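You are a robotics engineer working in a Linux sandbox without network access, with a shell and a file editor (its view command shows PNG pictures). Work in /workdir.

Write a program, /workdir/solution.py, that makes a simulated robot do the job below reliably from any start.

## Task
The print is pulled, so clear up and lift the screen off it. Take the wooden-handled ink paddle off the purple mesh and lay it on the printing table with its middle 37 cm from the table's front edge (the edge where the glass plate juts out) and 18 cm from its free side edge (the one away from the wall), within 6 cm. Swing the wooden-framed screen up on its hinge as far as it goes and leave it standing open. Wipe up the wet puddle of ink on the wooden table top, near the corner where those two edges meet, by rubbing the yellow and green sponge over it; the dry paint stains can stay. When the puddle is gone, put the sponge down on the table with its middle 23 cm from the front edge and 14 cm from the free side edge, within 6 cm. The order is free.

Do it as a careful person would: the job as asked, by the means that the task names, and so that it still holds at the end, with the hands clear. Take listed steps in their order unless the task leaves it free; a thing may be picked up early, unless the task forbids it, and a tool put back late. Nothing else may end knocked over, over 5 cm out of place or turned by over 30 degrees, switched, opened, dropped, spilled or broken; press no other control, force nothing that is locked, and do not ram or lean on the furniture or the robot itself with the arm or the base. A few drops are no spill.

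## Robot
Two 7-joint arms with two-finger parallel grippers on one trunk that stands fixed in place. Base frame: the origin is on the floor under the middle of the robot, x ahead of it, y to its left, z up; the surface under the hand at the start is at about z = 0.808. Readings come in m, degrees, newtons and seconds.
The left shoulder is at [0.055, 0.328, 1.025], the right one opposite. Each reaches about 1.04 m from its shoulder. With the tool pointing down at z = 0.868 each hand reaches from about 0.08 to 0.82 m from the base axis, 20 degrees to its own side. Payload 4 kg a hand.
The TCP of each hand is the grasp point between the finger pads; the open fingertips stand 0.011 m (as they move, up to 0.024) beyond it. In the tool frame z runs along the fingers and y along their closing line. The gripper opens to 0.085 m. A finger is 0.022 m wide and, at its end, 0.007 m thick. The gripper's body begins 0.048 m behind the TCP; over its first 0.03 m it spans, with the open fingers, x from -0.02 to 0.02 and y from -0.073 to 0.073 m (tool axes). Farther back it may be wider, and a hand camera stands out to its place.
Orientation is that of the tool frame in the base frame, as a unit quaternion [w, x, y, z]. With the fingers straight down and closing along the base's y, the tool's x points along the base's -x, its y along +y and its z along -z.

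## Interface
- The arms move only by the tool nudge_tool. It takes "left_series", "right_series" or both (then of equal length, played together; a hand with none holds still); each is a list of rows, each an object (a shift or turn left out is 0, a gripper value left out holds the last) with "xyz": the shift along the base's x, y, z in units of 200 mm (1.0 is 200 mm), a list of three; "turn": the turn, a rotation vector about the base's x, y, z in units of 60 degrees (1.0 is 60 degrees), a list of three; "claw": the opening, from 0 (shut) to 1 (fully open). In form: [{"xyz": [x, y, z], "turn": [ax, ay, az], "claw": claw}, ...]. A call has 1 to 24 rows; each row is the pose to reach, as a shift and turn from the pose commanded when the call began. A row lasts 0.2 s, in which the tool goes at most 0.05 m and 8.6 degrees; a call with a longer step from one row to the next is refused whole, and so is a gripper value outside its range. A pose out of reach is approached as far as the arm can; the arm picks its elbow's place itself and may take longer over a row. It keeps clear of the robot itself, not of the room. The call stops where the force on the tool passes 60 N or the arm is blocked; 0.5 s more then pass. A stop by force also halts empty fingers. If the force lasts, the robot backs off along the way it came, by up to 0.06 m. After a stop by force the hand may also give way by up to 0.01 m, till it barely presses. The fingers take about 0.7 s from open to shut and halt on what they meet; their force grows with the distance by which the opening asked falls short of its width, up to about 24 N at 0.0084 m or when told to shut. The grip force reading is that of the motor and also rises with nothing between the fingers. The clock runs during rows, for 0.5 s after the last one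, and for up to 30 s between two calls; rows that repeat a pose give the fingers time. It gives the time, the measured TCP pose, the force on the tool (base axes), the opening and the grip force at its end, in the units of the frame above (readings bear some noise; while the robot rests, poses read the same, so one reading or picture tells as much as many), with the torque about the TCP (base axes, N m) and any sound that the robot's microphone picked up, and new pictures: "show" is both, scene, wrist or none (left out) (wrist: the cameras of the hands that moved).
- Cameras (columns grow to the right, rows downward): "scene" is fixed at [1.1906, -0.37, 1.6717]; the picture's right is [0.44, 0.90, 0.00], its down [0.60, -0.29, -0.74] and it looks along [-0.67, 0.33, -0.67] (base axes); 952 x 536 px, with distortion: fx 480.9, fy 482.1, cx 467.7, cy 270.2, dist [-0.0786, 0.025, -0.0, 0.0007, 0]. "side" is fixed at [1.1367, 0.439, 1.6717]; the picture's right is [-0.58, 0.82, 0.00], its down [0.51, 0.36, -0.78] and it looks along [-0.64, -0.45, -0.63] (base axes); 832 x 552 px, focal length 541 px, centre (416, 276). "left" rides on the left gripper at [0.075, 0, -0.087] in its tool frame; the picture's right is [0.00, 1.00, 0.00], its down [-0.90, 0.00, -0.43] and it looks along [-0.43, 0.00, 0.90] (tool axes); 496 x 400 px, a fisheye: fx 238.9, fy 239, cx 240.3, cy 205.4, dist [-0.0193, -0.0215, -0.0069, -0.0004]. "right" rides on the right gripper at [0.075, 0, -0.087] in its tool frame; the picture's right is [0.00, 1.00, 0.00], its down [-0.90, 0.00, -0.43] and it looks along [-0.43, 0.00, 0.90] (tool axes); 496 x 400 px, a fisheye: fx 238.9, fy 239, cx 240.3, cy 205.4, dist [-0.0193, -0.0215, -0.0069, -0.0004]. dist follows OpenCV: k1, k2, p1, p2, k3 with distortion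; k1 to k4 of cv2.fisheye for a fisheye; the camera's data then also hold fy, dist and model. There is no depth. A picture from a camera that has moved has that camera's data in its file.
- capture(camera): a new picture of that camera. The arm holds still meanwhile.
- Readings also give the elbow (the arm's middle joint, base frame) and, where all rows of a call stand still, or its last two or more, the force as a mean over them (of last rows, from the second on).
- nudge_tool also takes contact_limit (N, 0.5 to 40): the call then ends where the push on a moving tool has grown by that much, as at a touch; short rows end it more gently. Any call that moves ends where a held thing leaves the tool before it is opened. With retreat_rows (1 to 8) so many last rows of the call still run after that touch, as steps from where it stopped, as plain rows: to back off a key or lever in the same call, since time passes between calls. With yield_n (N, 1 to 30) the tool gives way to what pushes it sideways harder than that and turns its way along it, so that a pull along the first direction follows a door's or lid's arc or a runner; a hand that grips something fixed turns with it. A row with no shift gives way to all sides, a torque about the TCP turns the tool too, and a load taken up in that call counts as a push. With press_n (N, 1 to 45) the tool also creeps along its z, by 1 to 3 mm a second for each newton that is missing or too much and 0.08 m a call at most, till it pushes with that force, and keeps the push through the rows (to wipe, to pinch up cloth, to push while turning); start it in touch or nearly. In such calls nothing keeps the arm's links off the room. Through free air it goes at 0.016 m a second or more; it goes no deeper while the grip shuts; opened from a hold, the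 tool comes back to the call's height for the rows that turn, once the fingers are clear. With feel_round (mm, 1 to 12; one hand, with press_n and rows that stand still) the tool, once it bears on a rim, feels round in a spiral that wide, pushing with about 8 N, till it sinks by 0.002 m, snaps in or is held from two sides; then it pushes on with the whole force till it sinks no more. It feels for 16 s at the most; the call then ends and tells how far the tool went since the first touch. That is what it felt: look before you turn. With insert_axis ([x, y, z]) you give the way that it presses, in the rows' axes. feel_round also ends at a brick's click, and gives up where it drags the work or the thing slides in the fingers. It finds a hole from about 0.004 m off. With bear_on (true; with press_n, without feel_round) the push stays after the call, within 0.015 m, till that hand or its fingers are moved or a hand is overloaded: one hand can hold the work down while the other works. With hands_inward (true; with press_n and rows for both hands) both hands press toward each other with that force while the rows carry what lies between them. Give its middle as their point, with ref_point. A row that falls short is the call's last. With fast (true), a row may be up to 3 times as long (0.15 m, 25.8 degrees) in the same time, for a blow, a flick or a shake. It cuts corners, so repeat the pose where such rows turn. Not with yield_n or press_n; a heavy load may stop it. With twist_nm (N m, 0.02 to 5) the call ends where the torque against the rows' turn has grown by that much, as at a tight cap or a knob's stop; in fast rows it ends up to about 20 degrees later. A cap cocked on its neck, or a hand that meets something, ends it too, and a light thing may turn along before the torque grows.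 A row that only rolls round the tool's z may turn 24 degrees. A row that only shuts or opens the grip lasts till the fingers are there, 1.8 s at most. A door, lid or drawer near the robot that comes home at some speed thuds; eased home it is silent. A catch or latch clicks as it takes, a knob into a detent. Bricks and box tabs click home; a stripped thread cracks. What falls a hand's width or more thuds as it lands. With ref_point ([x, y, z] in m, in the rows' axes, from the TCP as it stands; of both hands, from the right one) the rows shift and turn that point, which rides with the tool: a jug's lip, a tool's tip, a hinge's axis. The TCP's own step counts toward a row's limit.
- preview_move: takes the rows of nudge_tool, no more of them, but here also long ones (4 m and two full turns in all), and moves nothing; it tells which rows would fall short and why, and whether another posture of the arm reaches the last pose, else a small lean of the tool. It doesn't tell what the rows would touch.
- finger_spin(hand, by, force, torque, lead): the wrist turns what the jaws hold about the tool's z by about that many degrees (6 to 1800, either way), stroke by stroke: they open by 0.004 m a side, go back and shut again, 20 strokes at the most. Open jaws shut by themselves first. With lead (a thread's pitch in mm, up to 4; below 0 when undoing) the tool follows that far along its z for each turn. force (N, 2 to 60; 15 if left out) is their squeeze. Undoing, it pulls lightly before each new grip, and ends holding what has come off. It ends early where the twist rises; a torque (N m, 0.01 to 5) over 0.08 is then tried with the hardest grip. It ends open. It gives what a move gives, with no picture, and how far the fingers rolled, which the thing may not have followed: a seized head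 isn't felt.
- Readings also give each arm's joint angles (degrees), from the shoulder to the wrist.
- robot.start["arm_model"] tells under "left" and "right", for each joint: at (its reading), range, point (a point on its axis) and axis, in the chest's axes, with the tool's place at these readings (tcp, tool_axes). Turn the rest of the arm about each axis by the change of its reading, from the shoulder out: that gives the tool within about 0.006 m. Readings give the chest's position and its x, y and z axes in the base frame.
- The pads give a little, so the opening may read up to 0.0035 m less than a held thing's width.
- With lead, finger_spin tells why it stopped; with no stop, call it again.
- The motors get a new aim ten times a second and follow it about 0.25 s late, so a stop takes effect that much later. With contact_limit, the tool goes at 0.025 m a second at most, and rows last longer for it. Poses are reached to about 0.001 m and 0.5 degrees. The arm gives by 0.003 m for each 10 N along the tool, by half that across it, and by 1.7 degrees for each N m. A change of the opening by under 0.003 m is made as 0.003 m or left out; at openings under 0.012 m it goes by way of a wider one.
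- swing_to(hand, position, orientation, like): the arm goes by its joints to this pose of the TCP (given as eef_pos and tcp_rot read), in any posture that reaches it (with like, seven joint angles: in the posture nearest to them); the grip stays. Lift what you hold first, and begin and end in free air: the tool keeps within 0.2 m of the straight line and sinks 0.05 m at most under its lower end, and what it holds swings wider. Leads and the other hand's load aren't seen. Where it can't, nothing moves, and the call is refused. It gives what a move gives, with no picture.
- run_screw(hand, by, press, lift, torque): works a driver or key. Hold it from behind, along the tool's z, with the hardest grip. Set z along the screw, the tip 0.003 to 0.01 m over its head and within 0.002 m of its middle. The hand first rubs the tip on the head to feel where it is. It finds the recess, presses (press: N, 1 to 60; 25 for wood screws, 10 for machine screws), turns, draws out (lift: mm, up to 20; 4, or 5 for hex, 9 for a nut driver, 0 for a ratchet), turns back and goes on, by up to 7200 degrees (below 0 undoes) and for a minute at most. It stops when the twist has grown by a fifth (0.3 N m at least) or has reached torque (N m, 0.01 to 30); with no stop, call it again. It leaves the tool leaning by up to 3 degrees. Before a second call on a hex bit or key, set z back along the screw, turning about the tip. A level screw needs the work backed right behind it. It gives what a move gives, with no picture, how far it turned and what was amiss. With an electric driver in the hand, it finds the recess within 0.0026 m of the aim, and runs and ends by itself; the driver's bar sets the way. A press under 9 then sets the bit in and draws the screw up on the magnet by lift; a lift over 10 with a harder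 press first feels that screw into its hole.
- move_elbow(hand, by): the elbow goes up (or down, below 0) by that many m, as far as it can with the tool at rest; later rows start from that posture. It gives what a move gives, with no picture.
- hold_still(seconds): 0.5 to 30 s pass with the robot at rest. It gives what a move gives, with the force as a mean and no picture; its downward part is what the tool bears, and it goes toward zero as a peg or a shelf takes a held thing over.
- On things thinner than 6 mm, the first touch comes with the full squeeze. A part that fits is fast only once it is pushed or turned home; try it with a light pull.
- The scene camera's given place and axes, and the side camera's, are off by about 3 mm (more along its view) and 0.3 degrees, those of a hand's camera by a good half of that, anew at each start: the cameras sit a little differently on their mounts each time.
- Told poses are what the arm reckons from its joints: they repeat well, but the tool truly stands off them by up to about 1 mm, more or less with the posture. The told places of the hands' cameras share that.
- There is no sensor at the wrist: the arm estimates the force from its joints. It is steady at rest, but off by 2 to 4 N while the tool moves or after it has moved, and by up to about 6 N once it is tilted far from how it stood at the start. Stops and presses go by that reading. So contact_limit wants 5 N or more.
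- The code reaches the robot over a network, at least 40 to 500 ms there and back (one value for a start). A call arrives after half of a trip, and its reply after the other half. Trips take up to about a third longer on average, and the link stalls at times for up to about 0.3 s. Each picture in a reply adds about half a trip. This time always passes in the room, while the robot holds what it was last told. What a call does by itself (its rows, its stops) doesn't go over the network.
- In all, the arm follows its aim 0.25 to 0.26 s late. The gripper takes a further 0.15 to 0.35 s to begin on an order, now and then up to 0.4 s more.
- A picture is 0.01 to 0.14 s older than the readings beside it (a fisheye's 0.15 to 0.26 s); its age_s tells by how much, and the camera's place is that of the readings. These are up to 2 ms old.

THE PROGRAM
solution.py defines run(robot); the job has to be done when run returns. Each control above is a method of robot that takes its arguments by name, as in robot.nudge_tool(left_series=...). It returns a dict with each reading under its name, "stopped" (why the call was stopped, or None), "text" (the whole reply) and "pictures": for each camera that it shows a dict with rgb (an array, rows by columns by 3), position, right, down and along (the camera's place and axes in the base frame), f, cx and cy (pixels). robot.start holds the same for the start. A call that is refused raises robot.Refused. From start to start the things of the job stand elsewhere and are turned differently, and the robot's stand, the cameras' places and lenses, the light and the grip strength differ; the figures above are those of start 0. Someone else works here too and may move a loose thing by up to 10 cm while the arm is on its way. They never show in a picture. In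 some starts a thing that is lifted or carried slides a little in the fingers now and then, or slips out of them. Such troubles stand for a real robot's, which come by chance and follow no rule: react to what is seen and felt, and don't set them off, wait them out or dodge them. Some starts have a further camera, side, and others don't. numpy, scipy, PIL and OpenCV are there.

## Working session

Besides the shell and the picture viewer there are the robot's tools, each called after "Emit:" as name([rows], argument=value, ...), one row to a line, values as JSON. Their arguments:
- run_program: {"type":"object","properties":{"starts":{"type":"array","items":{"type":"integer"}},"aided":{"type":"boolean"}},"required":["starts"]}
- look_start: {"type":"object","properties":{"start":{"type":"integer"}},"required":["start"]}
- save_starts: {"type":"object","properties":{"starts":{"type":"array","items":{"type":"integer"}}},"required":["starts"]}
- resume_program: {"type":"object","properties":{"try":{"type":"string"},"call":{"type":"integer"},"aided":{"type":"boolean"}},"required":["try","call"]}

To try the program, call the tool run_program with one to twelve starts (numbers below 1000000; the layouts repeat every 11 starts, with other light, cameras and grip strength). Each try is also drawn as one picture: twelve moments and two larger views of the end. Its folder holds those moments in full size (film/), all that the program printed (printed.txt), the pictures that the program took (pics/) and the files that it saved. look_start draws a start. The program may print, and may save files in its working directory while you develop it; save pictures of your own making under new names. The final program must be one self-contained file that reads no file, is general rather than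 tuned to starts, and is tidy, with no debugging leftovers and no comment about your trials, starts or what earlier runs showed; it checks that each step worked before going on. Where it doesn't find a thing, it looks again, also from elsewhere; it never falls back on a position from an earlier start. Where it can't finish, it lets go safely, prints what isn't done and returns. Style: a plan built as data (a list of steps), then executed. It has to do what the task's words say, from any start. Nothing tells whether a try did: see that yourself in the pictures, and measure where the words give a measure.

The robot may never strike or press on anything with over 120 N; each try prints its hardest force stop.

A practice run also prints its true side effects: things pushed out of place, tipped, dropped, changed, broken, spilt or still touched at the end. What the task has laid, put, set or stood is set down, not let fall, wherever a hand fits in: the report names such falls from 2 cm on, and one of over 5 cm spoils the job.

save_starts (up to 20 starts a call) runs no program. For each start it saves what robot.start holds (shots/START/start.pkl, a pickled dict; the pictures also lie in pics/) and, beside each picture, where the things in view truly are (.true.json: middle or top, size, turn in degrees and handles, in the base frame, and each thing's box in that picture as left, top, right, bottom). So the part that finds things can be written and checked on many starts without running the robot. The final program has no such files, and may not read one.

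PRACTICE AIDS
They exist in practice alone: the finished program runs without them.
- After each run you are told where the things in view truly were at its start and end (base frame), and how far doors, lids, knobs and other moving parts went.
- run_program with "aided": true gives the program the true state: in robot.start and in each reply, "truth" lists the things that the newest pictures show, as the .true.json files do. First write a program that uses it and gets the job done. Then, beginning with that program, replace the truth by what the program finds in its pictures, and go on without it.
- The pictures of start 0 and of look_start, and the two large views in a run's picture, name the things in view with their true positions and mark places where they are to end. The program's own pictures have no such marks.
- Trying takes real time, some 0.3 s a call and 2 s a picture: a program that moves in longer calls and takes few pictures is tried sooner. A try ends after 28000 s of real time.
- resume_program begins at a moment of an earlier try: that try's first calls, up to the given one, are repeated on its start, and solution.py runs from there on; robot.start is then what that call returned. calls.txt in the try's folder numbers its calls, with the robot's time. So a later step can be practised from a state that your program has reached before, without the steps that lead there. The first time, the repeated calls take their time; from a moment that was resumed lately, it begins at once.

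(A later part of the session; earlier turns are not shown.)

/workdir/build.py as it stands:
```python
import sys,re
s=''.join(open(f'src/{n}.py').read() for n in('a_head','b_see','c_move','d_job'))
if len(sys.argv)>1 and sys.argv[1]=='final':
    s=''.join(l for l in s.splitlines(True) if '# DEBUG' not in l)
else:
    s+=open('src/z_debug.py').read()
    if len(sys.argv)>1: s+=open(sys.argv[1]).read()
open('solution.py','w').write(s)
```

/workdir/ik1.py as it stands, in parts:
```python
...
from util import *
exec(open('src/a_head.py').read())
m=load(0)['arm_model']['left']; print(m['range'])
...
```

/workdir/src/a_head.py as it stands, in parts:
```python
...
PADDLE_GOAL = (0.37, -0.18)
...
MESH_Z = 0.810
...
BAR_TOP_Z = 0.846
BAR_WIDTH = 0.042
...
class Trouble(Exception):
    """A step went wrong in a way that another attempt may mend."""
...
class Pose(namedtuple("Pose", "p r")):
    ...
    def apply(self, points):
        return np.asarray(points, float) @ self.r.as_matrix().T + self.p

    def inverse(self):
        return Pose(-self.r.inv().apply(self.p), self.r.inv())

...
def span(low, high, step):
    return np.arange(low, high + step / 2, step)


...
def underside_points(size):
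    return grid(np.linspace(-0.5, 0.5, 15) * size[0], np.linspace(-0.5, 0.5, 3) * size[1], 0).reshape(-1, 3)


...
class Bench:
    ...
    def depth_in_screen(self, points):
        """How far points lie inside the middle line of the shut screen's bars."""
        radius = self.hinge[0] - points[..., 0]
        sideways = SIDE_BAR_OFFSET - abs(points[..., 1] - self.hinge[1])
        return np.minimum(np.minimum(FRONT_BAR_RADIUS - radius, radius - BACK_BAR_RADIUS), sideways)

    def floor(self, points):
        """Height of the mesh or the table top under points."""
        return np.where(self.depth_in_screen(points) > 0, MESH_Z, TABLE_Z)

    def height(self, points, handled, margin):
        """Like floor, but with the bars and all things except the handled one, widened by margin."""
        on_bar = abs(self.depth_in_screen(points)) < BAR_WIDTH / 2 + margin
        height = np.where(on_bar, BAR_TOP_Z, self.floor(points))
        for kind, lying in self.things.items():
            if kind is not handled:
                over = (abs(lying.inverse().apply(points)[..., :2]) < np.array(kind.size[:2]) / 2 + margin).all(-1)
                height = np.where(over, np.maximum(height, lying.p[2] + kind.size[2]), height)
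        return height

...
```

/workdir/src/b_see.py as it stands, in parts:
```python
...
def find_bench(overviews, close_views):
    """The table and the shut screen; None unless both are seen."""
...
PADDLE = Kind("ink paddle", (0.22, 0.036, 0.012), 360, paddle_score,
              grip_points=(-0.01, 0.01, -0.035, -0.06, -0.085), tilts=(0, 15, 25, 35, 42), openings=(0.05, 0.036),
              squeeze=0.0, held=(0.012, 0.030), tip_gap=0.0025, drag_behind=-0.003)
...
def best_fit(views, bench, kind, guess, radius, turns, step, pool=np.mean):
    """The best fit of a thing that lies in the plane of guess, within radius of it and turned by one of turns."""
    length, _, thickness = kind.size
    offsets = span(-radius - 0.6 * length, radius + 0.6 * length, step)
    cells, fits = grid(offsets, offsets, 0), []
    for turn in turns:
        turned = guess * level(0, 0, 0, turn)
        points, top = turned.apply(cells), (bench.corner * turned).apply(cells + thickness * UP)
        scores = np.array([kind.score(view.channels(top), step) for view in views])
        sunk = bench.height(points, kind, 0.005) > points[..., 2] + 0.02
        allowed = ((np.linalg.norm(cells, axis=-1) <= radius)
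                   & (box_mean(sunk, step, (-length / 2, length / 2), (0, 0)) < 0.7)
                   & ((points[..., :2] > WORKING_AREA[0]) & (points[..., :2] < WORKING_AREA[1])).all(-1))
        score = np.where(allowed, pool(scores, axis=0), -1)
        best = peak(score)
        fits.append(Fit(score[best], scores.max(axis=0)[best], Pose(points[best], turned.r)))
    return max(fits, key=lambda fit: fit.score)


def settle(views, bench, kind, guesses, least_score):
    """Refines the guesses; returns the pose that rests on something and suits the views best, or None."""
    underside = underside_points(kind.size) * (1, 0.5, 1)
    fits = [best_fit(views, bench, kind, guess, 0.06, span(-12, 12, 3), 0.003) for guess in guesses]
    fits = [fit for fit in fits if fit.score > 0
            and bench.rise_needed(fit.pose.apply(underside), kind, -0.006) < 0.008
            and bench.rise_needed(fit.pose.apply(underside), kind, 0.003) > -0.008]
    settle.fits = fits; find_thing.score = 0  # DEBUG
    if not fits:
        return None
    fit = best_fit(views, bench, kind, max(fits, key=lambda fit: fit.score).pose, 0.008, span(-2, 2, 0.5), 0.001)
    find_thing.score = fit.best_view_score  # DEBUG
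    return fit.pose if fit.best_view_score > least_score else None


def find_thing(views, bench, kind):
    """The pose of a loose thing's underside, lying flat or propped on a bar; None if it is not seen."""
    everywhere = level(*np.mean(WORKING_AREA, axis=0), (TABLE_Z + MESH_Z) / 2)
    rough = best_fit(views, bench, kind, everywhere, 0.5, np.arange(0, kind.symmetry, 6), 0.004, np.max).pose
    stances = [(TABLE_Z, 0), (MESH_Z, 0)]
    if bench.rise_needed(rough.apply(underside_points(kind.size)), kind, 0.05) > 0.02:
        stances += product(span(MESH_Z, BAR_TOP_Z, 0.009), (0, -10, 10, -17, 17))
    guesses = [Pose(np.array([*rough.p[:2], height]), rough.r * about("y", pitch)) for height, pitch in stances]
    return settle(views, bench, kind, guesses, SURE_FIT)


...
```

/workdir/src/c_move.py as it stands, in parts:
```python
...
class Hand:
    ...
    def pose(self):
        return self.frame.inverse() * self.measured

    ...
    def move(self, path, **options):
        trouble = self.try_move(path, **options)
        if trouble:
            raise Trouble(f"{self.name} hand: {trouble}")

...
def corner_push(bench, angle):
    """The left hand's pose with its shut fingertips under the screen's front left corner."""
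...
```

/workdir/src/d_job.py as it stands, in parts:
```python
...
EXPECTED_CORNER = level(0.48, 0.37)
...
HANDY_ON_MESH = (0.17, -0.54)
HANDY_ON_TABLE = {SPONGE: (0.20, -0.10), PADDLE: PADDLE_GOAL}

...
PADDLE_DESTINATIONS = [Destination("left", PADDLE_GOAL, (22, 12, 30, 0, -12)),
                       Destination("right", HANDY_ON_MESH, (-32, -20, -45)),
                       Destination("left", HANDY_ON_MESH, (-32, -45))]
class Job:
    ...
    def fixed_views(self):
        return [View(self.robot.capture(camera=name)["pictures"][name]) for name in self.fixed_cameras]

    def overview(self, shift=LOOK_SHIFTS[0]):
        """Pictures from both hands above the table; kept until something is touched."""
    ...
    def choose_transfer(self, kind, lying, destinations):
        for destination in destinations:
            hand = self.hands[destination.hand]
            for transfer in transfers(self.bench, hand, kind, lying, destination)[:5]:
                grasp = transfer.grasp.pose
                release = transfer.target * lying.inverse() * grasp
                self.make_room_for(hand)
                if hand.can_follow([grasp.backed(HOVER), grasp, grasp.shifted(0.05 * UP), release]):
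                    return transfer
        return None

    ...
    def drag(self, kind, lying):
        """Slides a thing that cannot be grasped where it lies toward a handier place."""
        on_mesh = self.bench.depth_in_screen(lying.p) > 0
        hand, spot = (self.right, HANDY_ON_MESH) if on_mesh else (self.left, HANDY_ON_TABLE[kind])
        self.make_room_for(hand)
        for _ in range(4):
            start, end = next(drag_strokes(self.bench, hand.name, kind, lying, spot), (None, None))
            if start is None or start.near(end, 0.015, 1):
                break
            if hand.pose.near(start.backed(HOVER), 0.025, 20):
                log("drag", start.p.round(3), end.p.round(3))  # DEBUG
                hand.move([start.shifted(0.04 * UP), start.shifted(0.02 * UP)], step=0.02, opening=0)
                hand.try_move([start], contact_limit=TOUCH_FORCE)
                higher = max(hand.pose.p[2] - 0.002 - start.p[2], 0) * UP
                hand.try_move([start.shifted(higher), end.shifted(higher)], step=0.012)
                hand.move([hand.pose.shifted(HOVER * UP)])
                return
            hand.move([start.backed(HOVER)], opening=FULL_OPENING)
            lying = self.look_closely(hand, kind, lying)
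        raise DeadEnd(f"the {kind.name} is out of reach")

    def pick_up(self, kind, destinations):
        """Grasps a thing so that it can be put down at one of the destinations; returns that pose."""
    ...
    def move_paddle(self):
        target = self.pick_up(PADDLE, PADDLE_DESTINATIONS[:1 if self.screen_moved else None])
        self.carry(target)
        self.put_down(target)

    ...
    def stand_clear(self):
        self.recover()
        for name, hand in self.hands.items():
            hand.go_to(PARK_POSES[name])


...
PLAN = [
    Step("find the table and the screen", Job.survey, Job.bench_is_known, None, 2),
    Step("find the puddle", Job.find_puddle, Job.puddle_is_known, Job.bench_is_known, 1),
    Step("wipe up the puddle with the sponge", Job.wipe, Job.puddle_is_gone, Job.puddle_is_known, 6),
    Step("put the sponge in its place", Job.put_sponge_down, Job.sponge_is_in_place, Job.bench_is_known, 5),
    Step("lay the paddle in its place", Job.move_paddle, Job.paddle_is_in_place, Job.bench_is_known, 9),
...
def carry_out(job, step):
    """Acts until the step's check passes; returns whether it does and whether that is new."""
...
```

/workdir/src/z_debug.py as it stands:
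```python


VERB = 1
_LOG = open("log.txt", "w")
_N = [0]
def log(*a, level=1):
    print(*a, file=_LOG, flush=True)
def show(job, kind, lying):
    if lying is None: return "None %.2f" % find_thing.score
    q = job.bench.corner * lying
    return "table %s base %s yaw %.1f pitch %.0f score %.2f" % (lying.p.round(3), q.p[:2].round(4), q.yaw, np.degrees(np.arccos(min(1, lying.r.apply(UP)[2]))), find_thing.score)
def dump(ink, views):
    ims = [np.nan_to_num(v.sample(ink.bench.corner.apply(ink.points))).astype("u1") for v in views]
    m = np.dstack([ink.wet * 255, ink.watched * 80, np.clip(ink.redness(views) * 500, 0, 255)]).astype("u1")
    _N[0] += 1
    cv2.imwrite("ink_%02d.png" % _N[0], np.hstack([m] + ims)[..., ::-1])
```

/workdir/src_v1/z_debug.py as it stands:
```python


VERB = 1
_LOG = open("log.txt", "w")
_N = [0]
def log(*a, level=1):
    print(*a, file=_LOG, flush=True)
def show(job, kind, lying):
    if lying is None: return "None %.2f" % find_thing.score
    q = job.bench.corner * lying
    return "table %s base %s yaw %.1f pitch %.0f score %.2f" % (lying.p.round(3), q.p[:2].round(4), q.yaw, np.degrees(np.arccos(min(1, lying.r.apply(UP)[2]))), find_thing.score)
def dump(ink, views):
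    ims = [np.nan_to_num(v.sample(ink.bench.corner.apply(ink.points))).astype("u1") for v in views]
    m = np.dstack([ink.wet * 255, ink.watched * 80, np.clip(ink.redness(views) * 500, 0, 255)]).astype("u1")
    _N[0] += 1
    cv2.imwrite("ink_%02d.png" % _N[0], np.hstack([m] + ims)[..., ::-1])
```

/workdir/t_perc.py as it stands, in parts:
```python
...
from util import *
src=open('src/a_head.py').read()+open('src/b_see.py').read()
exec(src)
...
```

Emit:
run_program(starts=[46,57,68,79])

```text
start 46: the program ran to its end; ended at 210 s after 75 calls; force stops 0; side effects: screen was not taken as far as it goes; sponge was laid on the spill, not wiped over it; picture: runs/015_start46/film.png
truly, at the start (base frame, m): ink paddle middle [0.625, -0.234, 0.816], turned -172.0 degrees; left side of the printing table top [0.71, 0.19, 0.8], turned -90.0 degrees; printing screen middle [0.769, -0.253, 0.825], turned to -0.0 degrees (shut 0.0, open 68.0); sponge middle [0.727, 0.207, 0.816]; black shirt panel middle [0.654, -0.306, 0.805], its own corners [[0.39, -0.106, 0.805], [0.386, -0.504, 0.805], [0.919, -0.478, 0.805], [0.919, -0.141, 0.805]], 100% lying open
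truly, at the end (base frame, m): ink paddle middle [0.848, 0.179, 0.806], turned -178.0 degrees; left side of the printing table top [0.71, 0.19, 0.8], turned -90.0 degrees; printing screen middle [0.769, -0.253, 0.825], turned to -0.0 degrees (shut 0.0, open 68.0); sponge middle [0.727, 0.223, 0.816]; black rag middle [0.948, 0.326, 0.806], its own corners [[0.92, 0.358, 0.8], [0.941, 0.357, 0.806], [0.994, 0.314, 0.806], [0.982, 0.335, 0.8]], 36% lying open; small squeegee middle [1.056, 0.296, 0.81], turned -28.0 degrees; pink squeegee middle [1.07, 0.121, 0.81], turned 106.0 degrees; roll of grey tape middle [1.178, 0.25, 0.812], turned -90.0 degrees; lid middle [1.175, -0.045, 0.881], turned -90.0 degrees; tub of grey ink middle [1.175, -0.045, 0.841], turned -90.0 degrees; black shirt panel middle [0.654, -0.306, 0.805], its own corners [[0.39, -0.106, 0.805], [0.386, -0.504, 0.805], [0.919, -0.478, 0.805], [0.919, -0.141, 0.805]], 100% lying open
truly, parts that move: printing screen turns from 0 (shut) to 68 (open) degrees: -0 at the start, -0 to -0 on the way, -0 at the end
dropped at [ 0.29  -0.324] 147 -> table [ 0.307 -0.306  0.8  ] base [0.7897 0.0605] yaw 177.8 pitch 0 score 0.70
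  carry left hand: stopped in row 5 (left hand): the held thing left the tool; the commanded pose is now the measured one
dropped at [ 0.294 -0.316] -171 -> table [ 0.3   -0.312  0.8  ] base [0.7826 0.0547] yaw -179.8 pitch 0 score 0.74
  trouble the ink paddle is no longer where it was
  trouble the ink paddle is no longer where it was
  trouble the ink paddle is no longer where it was
  trouble the ink paddle is no longer where it was
FAILED

start 57: the program ran to its end; ended at 305 s after 109 calls; force stops 0; side effects: screen was not taken as far as it goes; sponge was laid on the spill, not wiped over it; picture: runs/015_start57/film.png
truly, at the start (base frame, m): ink paddle middle [0.625, -0.234, 0.816], turned -172.0 degrees; left side of the printing table top [0.71, 0.19, 0.8], turned -90.0 degrees; printing screen middle [0.769, -0.253, 0.825], turned to -0.0 degrees (shut 0.0, open 68.0); sponge middle [0.727, 0.207, 0.816]; black shirt panel middle [0.654, -0.306, 0.805], its own corners [[0.39, -0.106, 0.805], [0.386, -0.504, 0.805], [0.919, -0.478, 0.805], [0.919, -0.141, 0.805]], 100% lying open
truly, at the end (base frame, m): ink paddle middle [0.847, 0.185, 0.806], turned -158.0 degrees; left side of the printing table top [0.71, 0.19, 0.8], turned -90.0 degrees; printing screen middle [0.769, -0.253, 0.825], turned to -0.0 degrees (shut 0.0, open 68.0); sponge middle [0.729, 0.218, 0.816]; black rag middle [0.948, 0.326, 0.806], its own corners [[0.92, 0.358, 0.8], [0.941, 0.357, 0.806], [0.994, 0.314, 0.806], [0.982, 0.335, 0.8]], 36% lying open; small squeegee middle [1.056, 0.296, 0.81], turned -28.0 degrees; pink squeegee middle [1.07, 0.121, 0.81], turned 106.0 degrees; roll of grey tape middle [1.178, 0.25, 0.812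], turned -90.0 degrees; lid middle [1.175, -0.045, 0.881], turned -90.0 degrees; tub of grey ink middle [1.175, -0.045, 0.841], turned -90.0 degrees
truly, parts that move: printing screen turns from 0 (shut) to 68 (open) degrees: -0 at the start, -0 to -0 on the way, -0 at the end
dropped at [ 0.293 -0.319] 144 -> table [ 0.313 -0.297  0.8  ] base [0.7921 0.0697] yaw 168.3 pitch 0 score 0.74
dropped at [ 0.291 -0.322] 135 -> table [ 0.305 -0.298  0.8  ] base [0.7837 0.0685] yaw 166.8 pitch 0 score 0.71
dropped at [ 0.254 -0.388] 140 -> table [ 0.252 -0.386  0.846] base [ 0.7306 -0.0188] yaw 140.2 pitch 0 score 0.70
dropped at [ 0.263 -0.372] 157 -> table [ 0.261 -0.371  0.846] base [ 0.7389 -0.0037] yaw 156.2 pitch 0 score 0.59
dropped at [ 0.289 -0.326] 175 -> table [ 0.289 -0.32   0.8  ] base [0.7676 0.0467] yaw 179.8 pitch 0 score 0.80

start 68: the program ran to its end; ended at 265 s after 97 calls; force stops 0; side effects: screen was not taken as far as it goes; sponge was laid on the spill, not wiped over it; picture: runs/015_start68/film.png
truly, at the start (base frame, m): ink paddle middle [0.625, -0.234, 0.816], turned -172.0 degrees; left side of the printing table top [0.71, 0.19, 0.8], turned -90.0 degrees; printing screen middle [0.769, -0.253, 0.825], turned to -0.0 degrees (shut 0.0, open 68.0); sponge middle [0.727, 0.207, 0.816]; black shirt panel middle [0.654, -0.306, 0.805], its own corners [[0.39, -0.106, 0.805], [0.386, -0.504, 0.805], [0.919, -0.478, 0.805], [0.919, -0.141, 0.805]], 100% lying open
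truly, at the end (base frame, m): ink paddle middle [0.85, 0.191, 0.806], turned -150.0 degrees; left side of the printing table top [0.71, 0.19, 0.8], turned -90.0 degrees; printing screen middle [0.769, -0.253, 0.825], turned to -0.0 degrees (shut 0.0, open 68.0); sponge middle [0.727, 0.207, 0.816]; black rag middle [0.948, 0.326, 0.806], its own corners [[0.92, 0.358, 0.8], [0.941, 0.357, 0.806], [0.994, 0.314, 0.806], [0.982, 0.335, 0.8]], 36% lying open; pink squeegee middle [1.07, 0.121, 0.81], turned 106.0 degrees; small squeegee middle [1.056, 0.296, 0.81], turned -28.0 degrees; roll of grey tape middle [1.178, 0.25, 0.812], turned -90.0 degrees; lid middle [1.175, -0.045, 0.881], turned -90.0 degrees; tub of grey ink middle [1.175, -0.045, 0.841], turned -90.0 degrees; black shirt panel middle [0.654, -0.306, 0.805], its own corners [[0.39, -0.106, 0.805], [0.386, -0.504, 0.805], [0.919, -0.478, 0.805], [0.919, -0.141, 0.805]], 100% lying open
truly, parts that move: printing screen turns from 0 (shut) to 68 (open) degrees: -0 at the start, -0 to -0 on the way, -0 at the end
dropped at [ 0.242 -0.41 ] 144 -> table [ 0.231 -0.455  0.81 ] base [ 0.7127 -0.0862] yaw 169.8 pitch 0 score 0.70
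dropped at [ 0.249 -0.398] 164 -> table [ 0.249 -0.4    0.846] base [ 0.7311 -0.0307] yaw 162.8 pitch 0 score 0.73
dropped at [ 0.221 -0.448] 178 -> table [ 0.22  -0.445  0.81 ] base [ 0.7016 -0.0758] yaw 174.2 pitch 0 score 0.66
dropped at [ 0.289 -0.326] 142 -> table [ 0.307 -0.308  0.8  ] base [0.7879 0.0614] yaw 161.2 pitch 0 score 0.72
dropped at [ 0.263 -0.372] 157 -> table [ 0.261 -0.371  0.846] base [ 0.7431 -0.0018] yaw 155.8 pitch 0 score 0.69

start 79: the program ran to its end; ended at 308 s after 111 calls; force stops 0; side effects: screen was not taken as far as it goes; sponge was laid on the spill, not wiped over it; picture: runs/015_start79/film.png
truly, at the start (base frame, m): ink paddle middle [0.625, -0.234, 0.816], turned -172.0 degrees; left side of the printing table top [0.71, 0.19, 0.8], turned -90.0 degrees; printing screen middle [0.769, -0.253, 0.825], turned to -0.0 degrees (shut 0.0, open 68.0); sponge middle [0.727, 0.207, 0.816]; black shirt panel middle [0.654, -0.306, 0.805], its own corners [[0.39, -0.106, 0.805], [0.386, -0.504, 0.805], [0.919, -0.478, 0.805], [0.919, -0.141, 0.805]], 100% lying open
truly, at the end (base frame, m): ink paddle middle [0.85, 0.187, 0.806], turned -157.0 degrees; left side of the printing table top [0.71, 0.19, 0.8], turned -90.0 degrees; printing screen middle [0.769, -0.253, 0.825], turned to -0.0 degrees (shut 0.0, open 68.0); sponge middle [0.727, 0.207, 0.816]; black rag middle [0.948, 0.326, 0.806], its own corners [[0.92, 0.358, 0.8], [0.941, 0.357, 0.806], [0.994, 0.314, 0.806], [0.982, 0.335, 0.8]], 36% lying open; small squeegee middle [1.056, 0.296, 0.81], turned -28.0 degrees; pink squeegee middle [1.07, 0.121, 0.81], turned 106.0 degrees; roll of grey tape middle [1.178, 0.25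, 0.812], turned -90.0 degrees; lid middle [1.175, -0.045, 0.881], turned -90.0 degrees; tub of grey ink middle [1.175, -0.045, 0.841], turned -90.0 degrees; black shirt panel middle [0.654, -0.306, 0.805], its own corners [[0.39, -0.106, 0.805], [0.386, -0.504, 0.805], [0.919, -0.478, 0.805], [0.919, -0.141, 0.805]], 100% lying open
truly, parts that move: printing screen turns from 0 (shut) to 68 (open) degrees: -0 at the start, -0 to -0 on the way, -0 at the end
dropped at [ 0.292 -0.32 ] -171 -> table [ 0.29  -0.321  0.8  ] base [0.7742 0.0467] yaw -172.0 pitch 0 score 0.76
dropped at [ 0.222 -0.446] 154 -> table [ 0.209 -0.454  0.81 ] base [ 0.6927 -0.0859] yaw 160.5 pitch 0 score 0.66
dropped at [ 0.243 -0.409] 135 -> table [ 0.235 -0.451  0.828] base [ 0.719 -0.083] yaw 160.1 pitch 10 score 0.64
  carry left hand: stopped in row 5 (left hand): the held thing left the tool; the commanded pose is now the measured one
dropped at [ 0.261 -0.376] -174 -> table [ 0.234 -0.448  0.81 ] base [ 0.718  -0.0797] yaw 157.5 pitch 0 score 0.65
dropped at [ 0.296 -0.313] 143 -> table [ 0.347 -0.293  0.8  ] base [0.8309 0.0751] yaw 154.0 pitch 0 score 0.68
```

```bash
cd /workdir && grep -n -E "DROPPED|locate|close|drag|transfer|grip" runs/015_start46/log.txt | cut -c1-150 | sed -n 12,50p; ls runs/015_start46/pics | grep png | tail -8 | tr '\n' ' '; echo; grep -c drag runs/015_start*/log.txt; f=$(ls runs/015_start46/pics/*left.png | tail -1); cp $f o.png
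```

```text
26:close ink paddle table [ 0.307 -0.304  0.8  ] base [0.7898 0.0625] yaw 177.8 pitch 0 score 0.66
27:transfer left grip [ 0.016 -0.     0.03 ] yaw -2 tilt 15 0.05 -> [ 0.17 -0.54  0.81] 148
30:left grip 0.0 0.0198 22.1 F [ 0.2 -0.7  0.3]
32:left grip 0.05 0.0499 0.0 F [-0.8  1.7 -0.9]
34:DROPPED
37:locate ink paddle table [ 0.3   -0.312  0.8  ] base [0.7826 0.0547] yaw -179.8 pitch 0 score 0.74
38:locate ink paddle table [ 0.3   -0.312  0.8  ] base [0.7826 0.0547] yaw -179.8 pitch 0 score 0.74
41:close ink paddle table [ 0.3  -0.31  0.8 ] base [0.7826 0.0567] yaw -179.3 pitch 0 score 0.72
42:drag [ 0.309 -0.306  0.832] [ 0.375 -0.183  0.832]
49:locate ink paddle table [ 0.369 -0.19   0.8  ] base [0.8519 0.1764] yaw -178.8 pitch 0 score 0.79
51:transfer left grip [ 0.    -0.     0.029] yaw 1 tilt 25 0.05 -> [ 0.37 -0.18  0.8 ] -158
53:close ink paddle None 0.00
56:locate ink paddle table [ 0.369 -0.189  0.8  ] base [0.8519 0.1774] yaw -178.8 pitch 0 score 0.78
58:transfer left grip [0.    0.    0.029] yaw 1 tilt 25 0.05 -> [ 0.37 -0.18  0.8 ] -158
60:close ink paddle None 0.00
64:locate ink paddle table [ 0.37  -0.189  0.8  ] base [0.8529 0.1774] yaw -178.8 pitch 0 score 0.79
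66:transfer left grip [0.    0.    0.029] yaw 1 tilt 25 0.05 -> [ 0.37 -0.18  0.8 ] -158
68:close ink paddle None 0.00
71:locate ink paddle table [ 0.37  -0.189  0.8  ] base [0.8529 0.1774] yaw -178.8 pitch 0 score 0.78
73:transfer left grip [0.    0.    0.029] yaw 1 tilt 25 0.05 -> [ 0.37 -0.18  0.8 ] -158
75:close ink paddle None 0.00
071_right.png 076_left.png 081_left.png 082_right.png 087_left.png 090_left.png 091_right.png 096_left.png 
runs/015_start46/log.txt:1
runs/015_start57/log.txt:1
runs/015_start68/log.txt:0
runs/015_start79/log.txt:1
```

View /workdir/o.png

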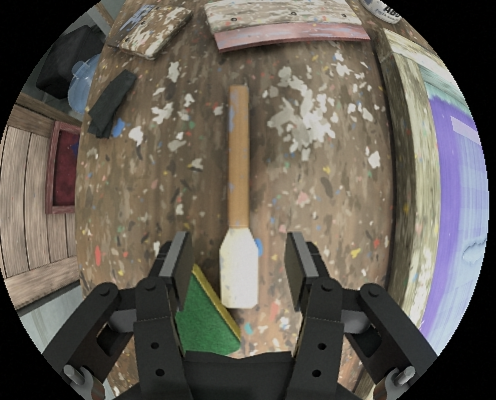

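```bash
cd /workdir && python - <<'E'
s=open('src/a_head.py').read()
a=s.index("    def height(self"); 
s=s[:a]+'''    def ground(self, points, margin):
        """Like floor, but with the bars, widened by margin."""
        on_bar = abs(self.depth_in_screen(points)) < BAR_WIDTH / 2 + margin
        return np.where(on_bar, BAR_TOP_Z, self.floor(points))

    def rise_needed(self, points, handled, margin):
        """How far points must go up to clear the ground and all things but the handled one; below 0 if they do."""
        height = self.ground(points, margin)
        for kind, lying in self.things.items():
            if kind is not handled:
                over = (abs(lying.inverse().apply(points)[..., :2]) < np.array(kind.size[:2]) / 2 + margin).all(-1)
                height = np.where(over, np.maximum(height, lying.p[2] + kind.size[2]), height)
        return (height - points[..., 2]).max()

    def bears(self, points):
        """Whether the underside that these points make up rests on the ground without sinking in."""
        sunk, touching = ((self.ground(points, margin) - points[..., 2]).max() for margin in (-0.006, 0.003))
        return sunk < 0.008 and touching > -0.008
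'''
open('src/a_head.py','w').write(s)
s=open('src/b_see.py').read()
s=s.replace("bench.height(points, kind, 0.005) >","bench.ground(points, 0.005) >")
s=s.replace('''    fits = [fit for fit in fits if fit.score > 0
            and bench.rise_needed(fit.pose.apply(underside), kind, -0.006) < 0.008
            and bench.rise_needed(fit.pose.apply(underside), kind, 0.003) > -0.008]
''','''    fits = [fit for fit in fits if fit.score > 0 and bench.bears(fit.pose.apply(underside))]
''')
s=s.replace("if bench.rise_needed(rough.apply(underside_points(kind.size)), kind, 0.05) > 0.02:","if bench.ground(rough.apply(underside_points(kind.size)), 0.05).max() > MESH_Z:")
open('src/b_see.py','w').write(s)
s=open('src/d_job.py').read()
s=s.replace("PADDLE: PADDLE_GOAL}","PADDLE: (0.365, -0.205)}")
s=s.replace('''        target = self.pick_up(PADDLE, PADDLE_DESTINATIONS[:1 if self.screen_moved else None])
''','''        target = self.pick_up(PADDLE, PADDLE_DESTINATIONS)
''')
s=s.replace('''        for destination in destinations:
            hand = self.hands[destination.hand]
''','''        on_mesh = self.bench.depth_in_screen(lying.p) > 0
        for destination in destinations if on_mesh else destinations[:1]:
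            hand = self.hands[destination.hand]
''')
open('src/d_job.py','w').write(s)
E
grep -n "\.height(" src/*.py; tail -45 runs/013_start53/calls.txt | cut -c1-110; sed -n '/^== swing/,$p' runs/013_start53/log.txt | cut -c1-150
```

```text
78 193.7 s nudge_tool
79 198.8 s nudge_tool
80 200.8 s nudge_tool
81 206.5 s nudge_tool
82 208.5 s nudge_tool
83 209.9 s nudge_tool
84 211.5 s nudge_tool
85 213.5 s nudge_tool
86 216.3 s nudge_tool
87 218.9 s nudge_tool
88 219.2 s capture
89 219.7 s capture
90 229.5 s nudge_tool
91 231.5 s nudge_tool
92 239.7 s swing_to
93 243.3 s nudge_tool
94 247.9 s nudge_tool
95 250.3 s nudge_tool
96 253.5 s nudge_tool
97 254.9 s nudge_tool
98 259.1 s nudge_tool
99 261.1 s nudge_tool
100 262.7 s nudge_tool
101 266.7 s nudge_tool
102 272.3 s nudge_tool
103 274.0 s nudge_tool
104 275.2 s nudge_tool
105 282.9 s nudge_tool
106 284.1 s nudge_tool
107 286.0 s nudge_tool
108 288.6 s nudge_tool
109 290.8 s nudge_tool
110 291.1 s capture
111 291.6 s capture
112 292.1 s capture
113 296.9 s nudge_tool
114 307.2 s swing_to
115 307.5 s capture
116 308.0 s capture
117 317.0 s nudge_tool
118 317.3 s capture
119 317.8 s capture
120 318.3 s capture
121 322.9 s nudge_tool
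122 324.9 s nudge_tool
== swing the screen open 0 216.3
locate ink paddle table [ 0.369 -0.183  0.8  ] base [0.9005 0.2355] yaw -159.2 pitch 0 score 0.79
right move [-0.15 -0.76  1.12] F [1.7 1.9 2.4] w 0.0848 0.1 [ 5  0  8 92  0 87  2] None 
left grip 0 0.0 20.9 F [ 3.5  0.6 -0.2]
left swing [-18  48   0 112  97 -92 -20] None
right move [-0.007 -0.671  0.929] F [-1.8  2.7  0.4] w 0.0801 0.0 [ 20  28  15  92  -8  61 -93] None 
right move [-0.007 -0.67   0.84 ] F [1.1 1.  0.3] w 0.0801 0.1 [ 19  36  14  99 -11  47 -90] None 
right grip 0 0.0429 27.7 F [0.6 1.  1.3]
right move [ 0.016 -0.669  1.001] F [ 0.2  4.5 -0.9] w 0.0429 27.8 [ 15  39  15  62 -10  96 -92] None 
left move [-0.017 -0.289  0.939] F [6.5 0.  0. ] w 0.0 20.2 [-15  58   0 111  96 -91 -11] None 
left move [-0.003 -0.368  0.939] F [ 4.5  2.1 -0.8] w 0.0 20.6 [ -8  58  -5 111  86 -84 -10] None 
left move [ 0.001 -0.368  0.959] F [ 4.7 -2.3 -6.3] w 0.0 20.3 [ -7  56  -5 111  86 -85 -13] None 
right grip 0.08 0.0809 0.1 F [1.6 1.8 2.5]
right move [-0.15  -0.759  1.121] F [0.  2.6 1.1] w 0.0809 0.0 [ 2  0  4 92  0 87  2] None 
left move [ 0.177 -0.38   1.274] F [ 2.5  2.3 -2.6] w 0.0 20.7 [  1  27 -12  98  47 -53 -33] None 
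left move [ 0.215 -0.381  1.305] F [ 2.8  1.4 -1.8] w 0.0 20.6 [  5  28  -9  92  42 -48 -32] None 
left move [ 0.202 -0.381  1.295] F [ 4.  3. -2.] w 0.0 20.4 [  4  27 -10  94  43 -50 -32] None 
left move [ 0.34  -0.386  1.383] F [ 2.  -0.3 -1.8] w 0.0 20.3 [ 14  38  -4  62  27 -27 -24] stopped in row 16 (left hand): the force on the tool chan
push 67.75 stopped in row 16 (left hand): the force on the tool changed by as much as was asked; the commanded pose now lies on the row's line, as far
left move [ 0.326 -0.387  1.374] F [ 4.1  1.  -1.2] w 0.0 20.4 [ 13  36  -5  66  27 -29 -24] None 
left move [ 0.34  -0.386  1.382] F [ 1.7  2.6 -2.6] w 0.0 20.9 [ 14  38  -4  62  26 -27 -24] stopped in row 2 (left hand): the force on the tool chang
push 67.75 stopped in row 2 (left hand): the force on the tool changed by as much as was asked; the commanded pose now lies on the row's line, as far 
left move [ 0.254 -0.341  1.357] F [ 4.5  1.1 -2. ] w 0.0 20.8 [ 11  26  -3  87  22 -40 -19] None 
left move [ 0.149 -0.27   1.2  ] F [ 3.5  0.5 -1.7] w 0.0853 0.0 [ -8  23  -5 110  57 -58 -36] None 
left move [ 0.031 -0.169  1.08 ] F [ 4.9 -1.3  1.4] w 0.0853 0.1 [  59   15   60   96  164  -53 -175] None 
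left swing [ 20  10  10  95   4  51 -13] None
screen angle 69.0 [0.01 0.01 0.01 0.02 0.01 0.01 0.09 0.16 0.32 0.57 0.29 0.23]
ink check 0.0
locate sponge table [ 0.231 -0.14   0.8  ] base [0.762  0.2794] yaw 19.2 pitch 0 score 1.00
locate ink paddle table [ 0.371 -0.181  0.8  ] base [0.9021 0.2378] yaw -160.3 pitch 0 score 0.79
left move [ 0.151 -0.27   1.2  ] F [ 3.9  1.6 -3.2] w 0.0853 0.0 [ -12   23  -10  109 -122   56  144] None 
left move [ 0.029 -0.17   1.08 ] F [ 3.4 -2.4 -0.3] w 0.0853 0.1 [ 28  10  19  95   1  50 -10] None 
screen angle 69.0 [0.01 0.01 0.01 0.02 0.01 0.01 0.09 0.16 0.32 0.57 0.29 0.23]
left move [-0.08 -0.04  1.1 ] F [ 3.7 -1.4  0.8] w 0.0853 0.0 [15  0 25 99 -3 67 11] None 
```

```bash
cd /workdir && cat > h_screen.py <<'E'


def run(robot):
    job = Job(robot)
    job.fixed_cameras = ["scene", "side"]
    for hand in job.hands.values():
        hand.frame = EXPECTED_CORNER
    job.bench = find_bench(job.overview() + job.fixed_views(), job.overview())
    for hand in job.hands.values():
        hand.frame = job.bench.corner
    under, push, n = job.reach_under_screen, job.push_to_stop, [0, 0]
    def under2(angle):
        n[0] += 1
        under(angle)
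        if n[0] == 1:
            raise Trouble("staged failure at handover")
    def push2(angle):
        n[1] += 1
        if n[1] == 1:
            job.left.move([corner_push(job.bench, a) for a in span(angle, 40, 1.5)], in_touch=True)
            raise Trouble("staged failure at 40")
        return push(angle)
    job.reach_under_screen, job.push_to_stop = under2, push2
    print(carry_out(job, PLAN[5]))
    job.stand_clear()
E
python build.py h_screen.py
```

```text
(no output)
```

Emit:
resume_program(try="013_start53", call=87)

```text
start 53: the program ran to its end; ended at 449 s after 75 calls; force stops 0; side effects: none; picture: runs/016_start53/film.png
truly, at the start (base frame, m): ink paddle middle [0.868, -0.17, 0.816], turned -147.0 degrees; left side of the printing table top [0.76, 0.24, 0.8], turned -90.0 degrees; printing screen middle [0.819, -0.203, 0.825], turned to -0.0 degrees (shut 0.0, open 68.0); sponge middle [0.871, 0.338, 0.816]
truly, at the end (base frame, m): ink paddle middle [0.898, 0.238, 0.806], turned -158.0 degrees; left side of the printing table top [0.76, 0.24, 0.8], turned -90.0 degrees; printing screen middle [1.016, -0.203, 1.132], turned to 68.0 degrees (shut 0.0, open 68.0); sponge middle [0.759, 0.28, 0.816]
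truly, parts that move: printing screen turns from 0 (shut) to 68 (open) degrees: -0 at the start, -0 to 68 on the way, 68 at the end; sprayer trigger turns from 0 (shut) to 20 (open) degrees: -0 at the start, -0 to -0 on the way, -0 at the end
swing the screen open: staged failure at handover
swing the screen open: staged failure at 40
(True, True)
```

```bash
cd /workdir && cut -c1-150 runs/016_start53/log.txt | sed -n 1,70p
```

```text
left move [ 0.03  -0.171  1.08 ] F [ 2.5 -1.3 -0.2] w 0.0848 0.1 [ 26   5   4 100  11  52 -26] None 
right move [ 0.059 -0.62   1.12 ] F [-0.2  0.4  0.7] w 0.0848 0.1 [ 15   6   2  92   6  58 -14] None 
== swing the screen open 0 220.3
locate ink paddle table [ 0.369 -0.183  0.8  ] base [0.8999 0.2352] yaw -158.8 pitch 0 score 0.74
right move [-0.149 -0.76   1.12 ] F [0.1 0.7 0.2] w 0.0848 0.1 [ 6  1  8 92  0 87  2] None 
left move [ 0.031 -0.17   1.079] F [ 4.5 -0.9  1.7] w 0.0 20.5 [ 18  10   7  95   4  51 -12] None 
left swing [-18  48   0 112  97 -92 -20] None
right move [-0.007 -0.67   0.929] F [-0.9  1.7  2.3] w 0.0801 0.1 [ 20  28  16  92  -8  61 -92] None 
right move [-0.007 -0.67   0.84 ] F [-0.8  1.6  1.2] w 0.0801 0.1 [ 19  36  14  99 -12  46 -90] None 
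right grip 0 0.0429 27.9 F [0.4 4.5 1.4]
right move [ 0.016 -0.67   1.001] F [-1.   1.6 -0.5] w 0.0429 27.8 [ 16  39  16  62 -10  96 -92] None 
left move [-0.017 -0.289  0.939] F [ 5.5  1.5 -0.3] w 0.0 20.3 [-15  58   0 111  96 -91 -11] None 
left move [-0.003 -0.367  0.939] F [ 5.6 -0.3 -2.2] w 0.0 20.9 [ -7  58  -5 111  86 -85 -10] None 
left move [ 0.002 -0.367  0.959] F [ 2.1  0.3 -5.1] w 0.0 20.3 [ -7  56  -5 111  86 -85 -13] None 
left move [-0.011 -0.288  0.959] F [3.7 0.3 0.1] w 0.0 20.5 [-15  55  -1 111  95 -91 -14] None 
right move [-0.007 -0.671  0.84 ] F [-2.3 -3.   3.5] w 0.0429 27.8 [ 19  36  15  99 -12  47 -89] None 
right grip 0.08 0.0809 0.1 F [-0.6  0.9  0.9]
right move [-0.15  -0.759  1.121] F [0.9 2.1 0.6] w 0.0809 0.1 [ 5  0  8 92  0 87  2] None 
left move [-0.029 -0.19   0.959] F [ 4.9 -1.6 -1.2] w 0.0 20.8 [-26  56   3 107 106 -98 -15] None 
== swing the screen open 1 276.7
left move [ 0.15 -0.27  1.2 ] F [ 4.6  0.  -3. ] w 0.0853 0.1 [ -6  23  -2 110  58 -59 -38] None 
left move [ 0.03 -0.17  1.08] F [ 3.8 -0.1 -0.8] w 0.0853 0.0 [  60   15   62   96  164  -52 -175] None 
left swing [ 16  10   5  94   5  51 -13] None
screen angle 0.0 [0.92 0.38 0.15 0.08 0.08 0.08 0.11 0.04 0.04 0.05 0.04 0.  ]
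locate ink paddle table [ 0.371 -0.18   0.8  ] base [0.9021 0.238 ] yaw -160.2 pitch 0 score 0.79
left grip 0 0.0 16.1 F [ 5.5 -0.1  0.8]
left swing [-18  48   0 112  97 -92 -20] None
right move [-0.007 -0.67   0.929] F [1.5 2.2 2.3] w 0.0809 0.0 [ 20  28  15  92  -8  61 -92] None 
right move [-0.007 -0.67   0.841] F [1.1 2.4 2.4] w 0.0809 0.1 [ 19  36  14  99 -11  47 -90] None 
right grip 0 0.0429 27.2 F [0.  2.2 2.4]
right move [ 0.016 -0.67   1.   ] F [ 0.2  1.7 -1.3] w 0.0429 27.3 [ 15  39  15  62 -10  95 -92] None 
left move [-0.018 -0.289  0.938] F [ 5.   0.6 -1. ] w 0.0 16.4 [-16  58  -1 111  96 -91 -11] None 
left move [-0.003 -0.368  0.939] F [4.8 2.1 0.1] w 0.0 16.2 [ -7  58  -5 111  86 -85 -11] None 
left move [ 0.001 -0.367  0.958] F [ 5.2 -0.1 -7.1] w 0.0 16.7 [ -8  56  -5 111  86 -85 -13] None 
right grip 0.08 0.0809 0.0 F [1.3 2.8 0.6]
right move [-0.15 -0.76  1.12] F [-1.1  1.9  2.2] w 0.0809 0.0 [ 2  0  4 92  0 87  1] None 
left move [ 0.113 -0.375  1.205] F [ 4.2  0.4 -3.8] w 0.0 16.5 [ -3  28 -10 109  56 -66 -31] None 
left move [ 0.056 -0.293  1.194] F [4.8 1.9 0.4] w 0.0 16.2 [-14  24  -7 120  65 -78 -31] None 
== swing the screen open 2 345.1
left move [ 0.15  -0.271  1.2  ] F [ 6.8  1.4 -0.7] w 0.0853 0.0 [ -9  23  -6 110  57 -58 -36] None 
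left move [ 0.03  -0.17   1.079] F [ 4.7 -2.1  1.7] w 0.0853 0.0 [  60   15   61   96  165  -52 -176] None 
left swing [ 16  10   5  94   5  51 -13] None
screen angle 0.0 [0.92 0.38 0.15 0.08 0.08 0.08 0.11 0.04 0.04 0.05 0.04 0.  ]
locate ink paddle table [ 0.371 -0.18   0.8  ] base [0.9021 0.238 ] yaw -160.2 pitch 0 score 0.80
left grip 0 0.0 22.8 F [ 3.1  0.5 -0.2]
left swing [-17  48   0 112  97 -93 -20] None
right move [-0.007 -0.67   0.93 ] F [0.2 1.9 2.4] w 0.0809 0.0 [ 18  28  12  92  -6  60 -94] None 
right move [-0.007 -0.67   0.84 ] F [-1.3  2.   1.6] w 0.0809 0.0 [ 17  35  11  99  -9  46 -92] None 
right grip 0 0.0429 27.9 F [-0.6  1.1  3.3]
right move [ 0.016 -0.67   1.   ] F [-2.9  2.7  0.2] w 0.0429 27.8 [ 14  38  12  62  -9  95 -93] None 
left move [-0.017 -0.289  0.939] F [ 4.8 -0.9 -0.3] w 0.0 22.5 [-15  58   0 111  95 -91 -11] None 
left move [-0.002 -0.367  0.94 ] F [ 5.6 -0.1 -1. ] w 0.0 22.7 [ -8  58  -5 111  86 -85 -11] None 
left move [ 0.    -0.368  0.958] F [ 3.2 -1.9 -3.2] w 0.0 22.9 [ -7  56  -4 111  86 -85 -13] None 
right grip 0.08 0.0809 0.1 F [0.2 3.7 2.8]
right move [-0.149 -0.76   1.12 ] F [1.5 2.  2.9] w 0.0809 0.0 [-1  1  2 92  0 87  2] None 
left move [ 0.177 -0.379  1.274] F [ 2.   1.7 -2.3] w 0.0 22.8 [  1  27 -11  99  46 -54 -32] None 
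left move [ 0.214 -0.381  1.305] F [ 3.2  1.4 -2.3] w 0.0 22.8 [  4  28  -9  92  42 -47 -32] None 
left move [ 0.201 -0.381  1.295] F [ 5.7  1.2 -0.8] w 0.0 22.6 [  4  27 -10  94  43 -49 -33] None 
left move [ 0.34  -0.386  1.382] F [ 1.2 -0.1 -1.6] w 0.0 22.5 [ 14  38  -4  62  27 -26 -24] stopped in row 16 (left hand): the force on the tool chan
push 67.75 stopped in row 16 (left hand): the force on the tool changed by as much as was asked; the commanded pose now lies on the row's line, as far
left move [ 0.326 -0.386  1.375] F [ 5.4  0.8 -1.6] w 0.0 22.7 [ 13  37  -5  66  28 -29 -25] None 
left move [ 0.34  -0.387  1.383] F [ 2.7  1.4 -0.9] w 0.0 22.5 [ 14  38  -5  62  26 -27 -24] stopped in row 2 (left hand): the force on the tool chang
push 67.75 stopped in row 2 (left hand): the force on the tool changed by as much as was asked; the commanded pose now lies on the row's line, as far 
left move [ 0.255 -0.341  1.358] F [ 4.1  2.  -1.5] w 0.0 22.7 [ 11  27  -4  87  22 -41 -20] None 
left move [ 0.149 -0.271  1.2  ] F [ 3.9 -0.6  0.5] w 0.0853 0.1 [ -8  23  -6 110  57 -58 -36] None 
left move [ 0.03  -0.168  1.079] F [ 2.8 -0.4  0.8] w 0.0853 0.0 [  59   15   60   95  165  -53 -175] None 
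left swing [ 17  10   6  94   5  51 -13] None
screen angle 69.0 [0.01 0.01 0.01 0.02 0.01 0.01 0.09 0.16 0.32 0.57 0.29 0.23]
left move [-0.081 -0.039  1.1  ] F [ 5.9 -1.  -0.7] w 0.0853 0.1 [ 3  0 13 98 -3 67 11] None 
```

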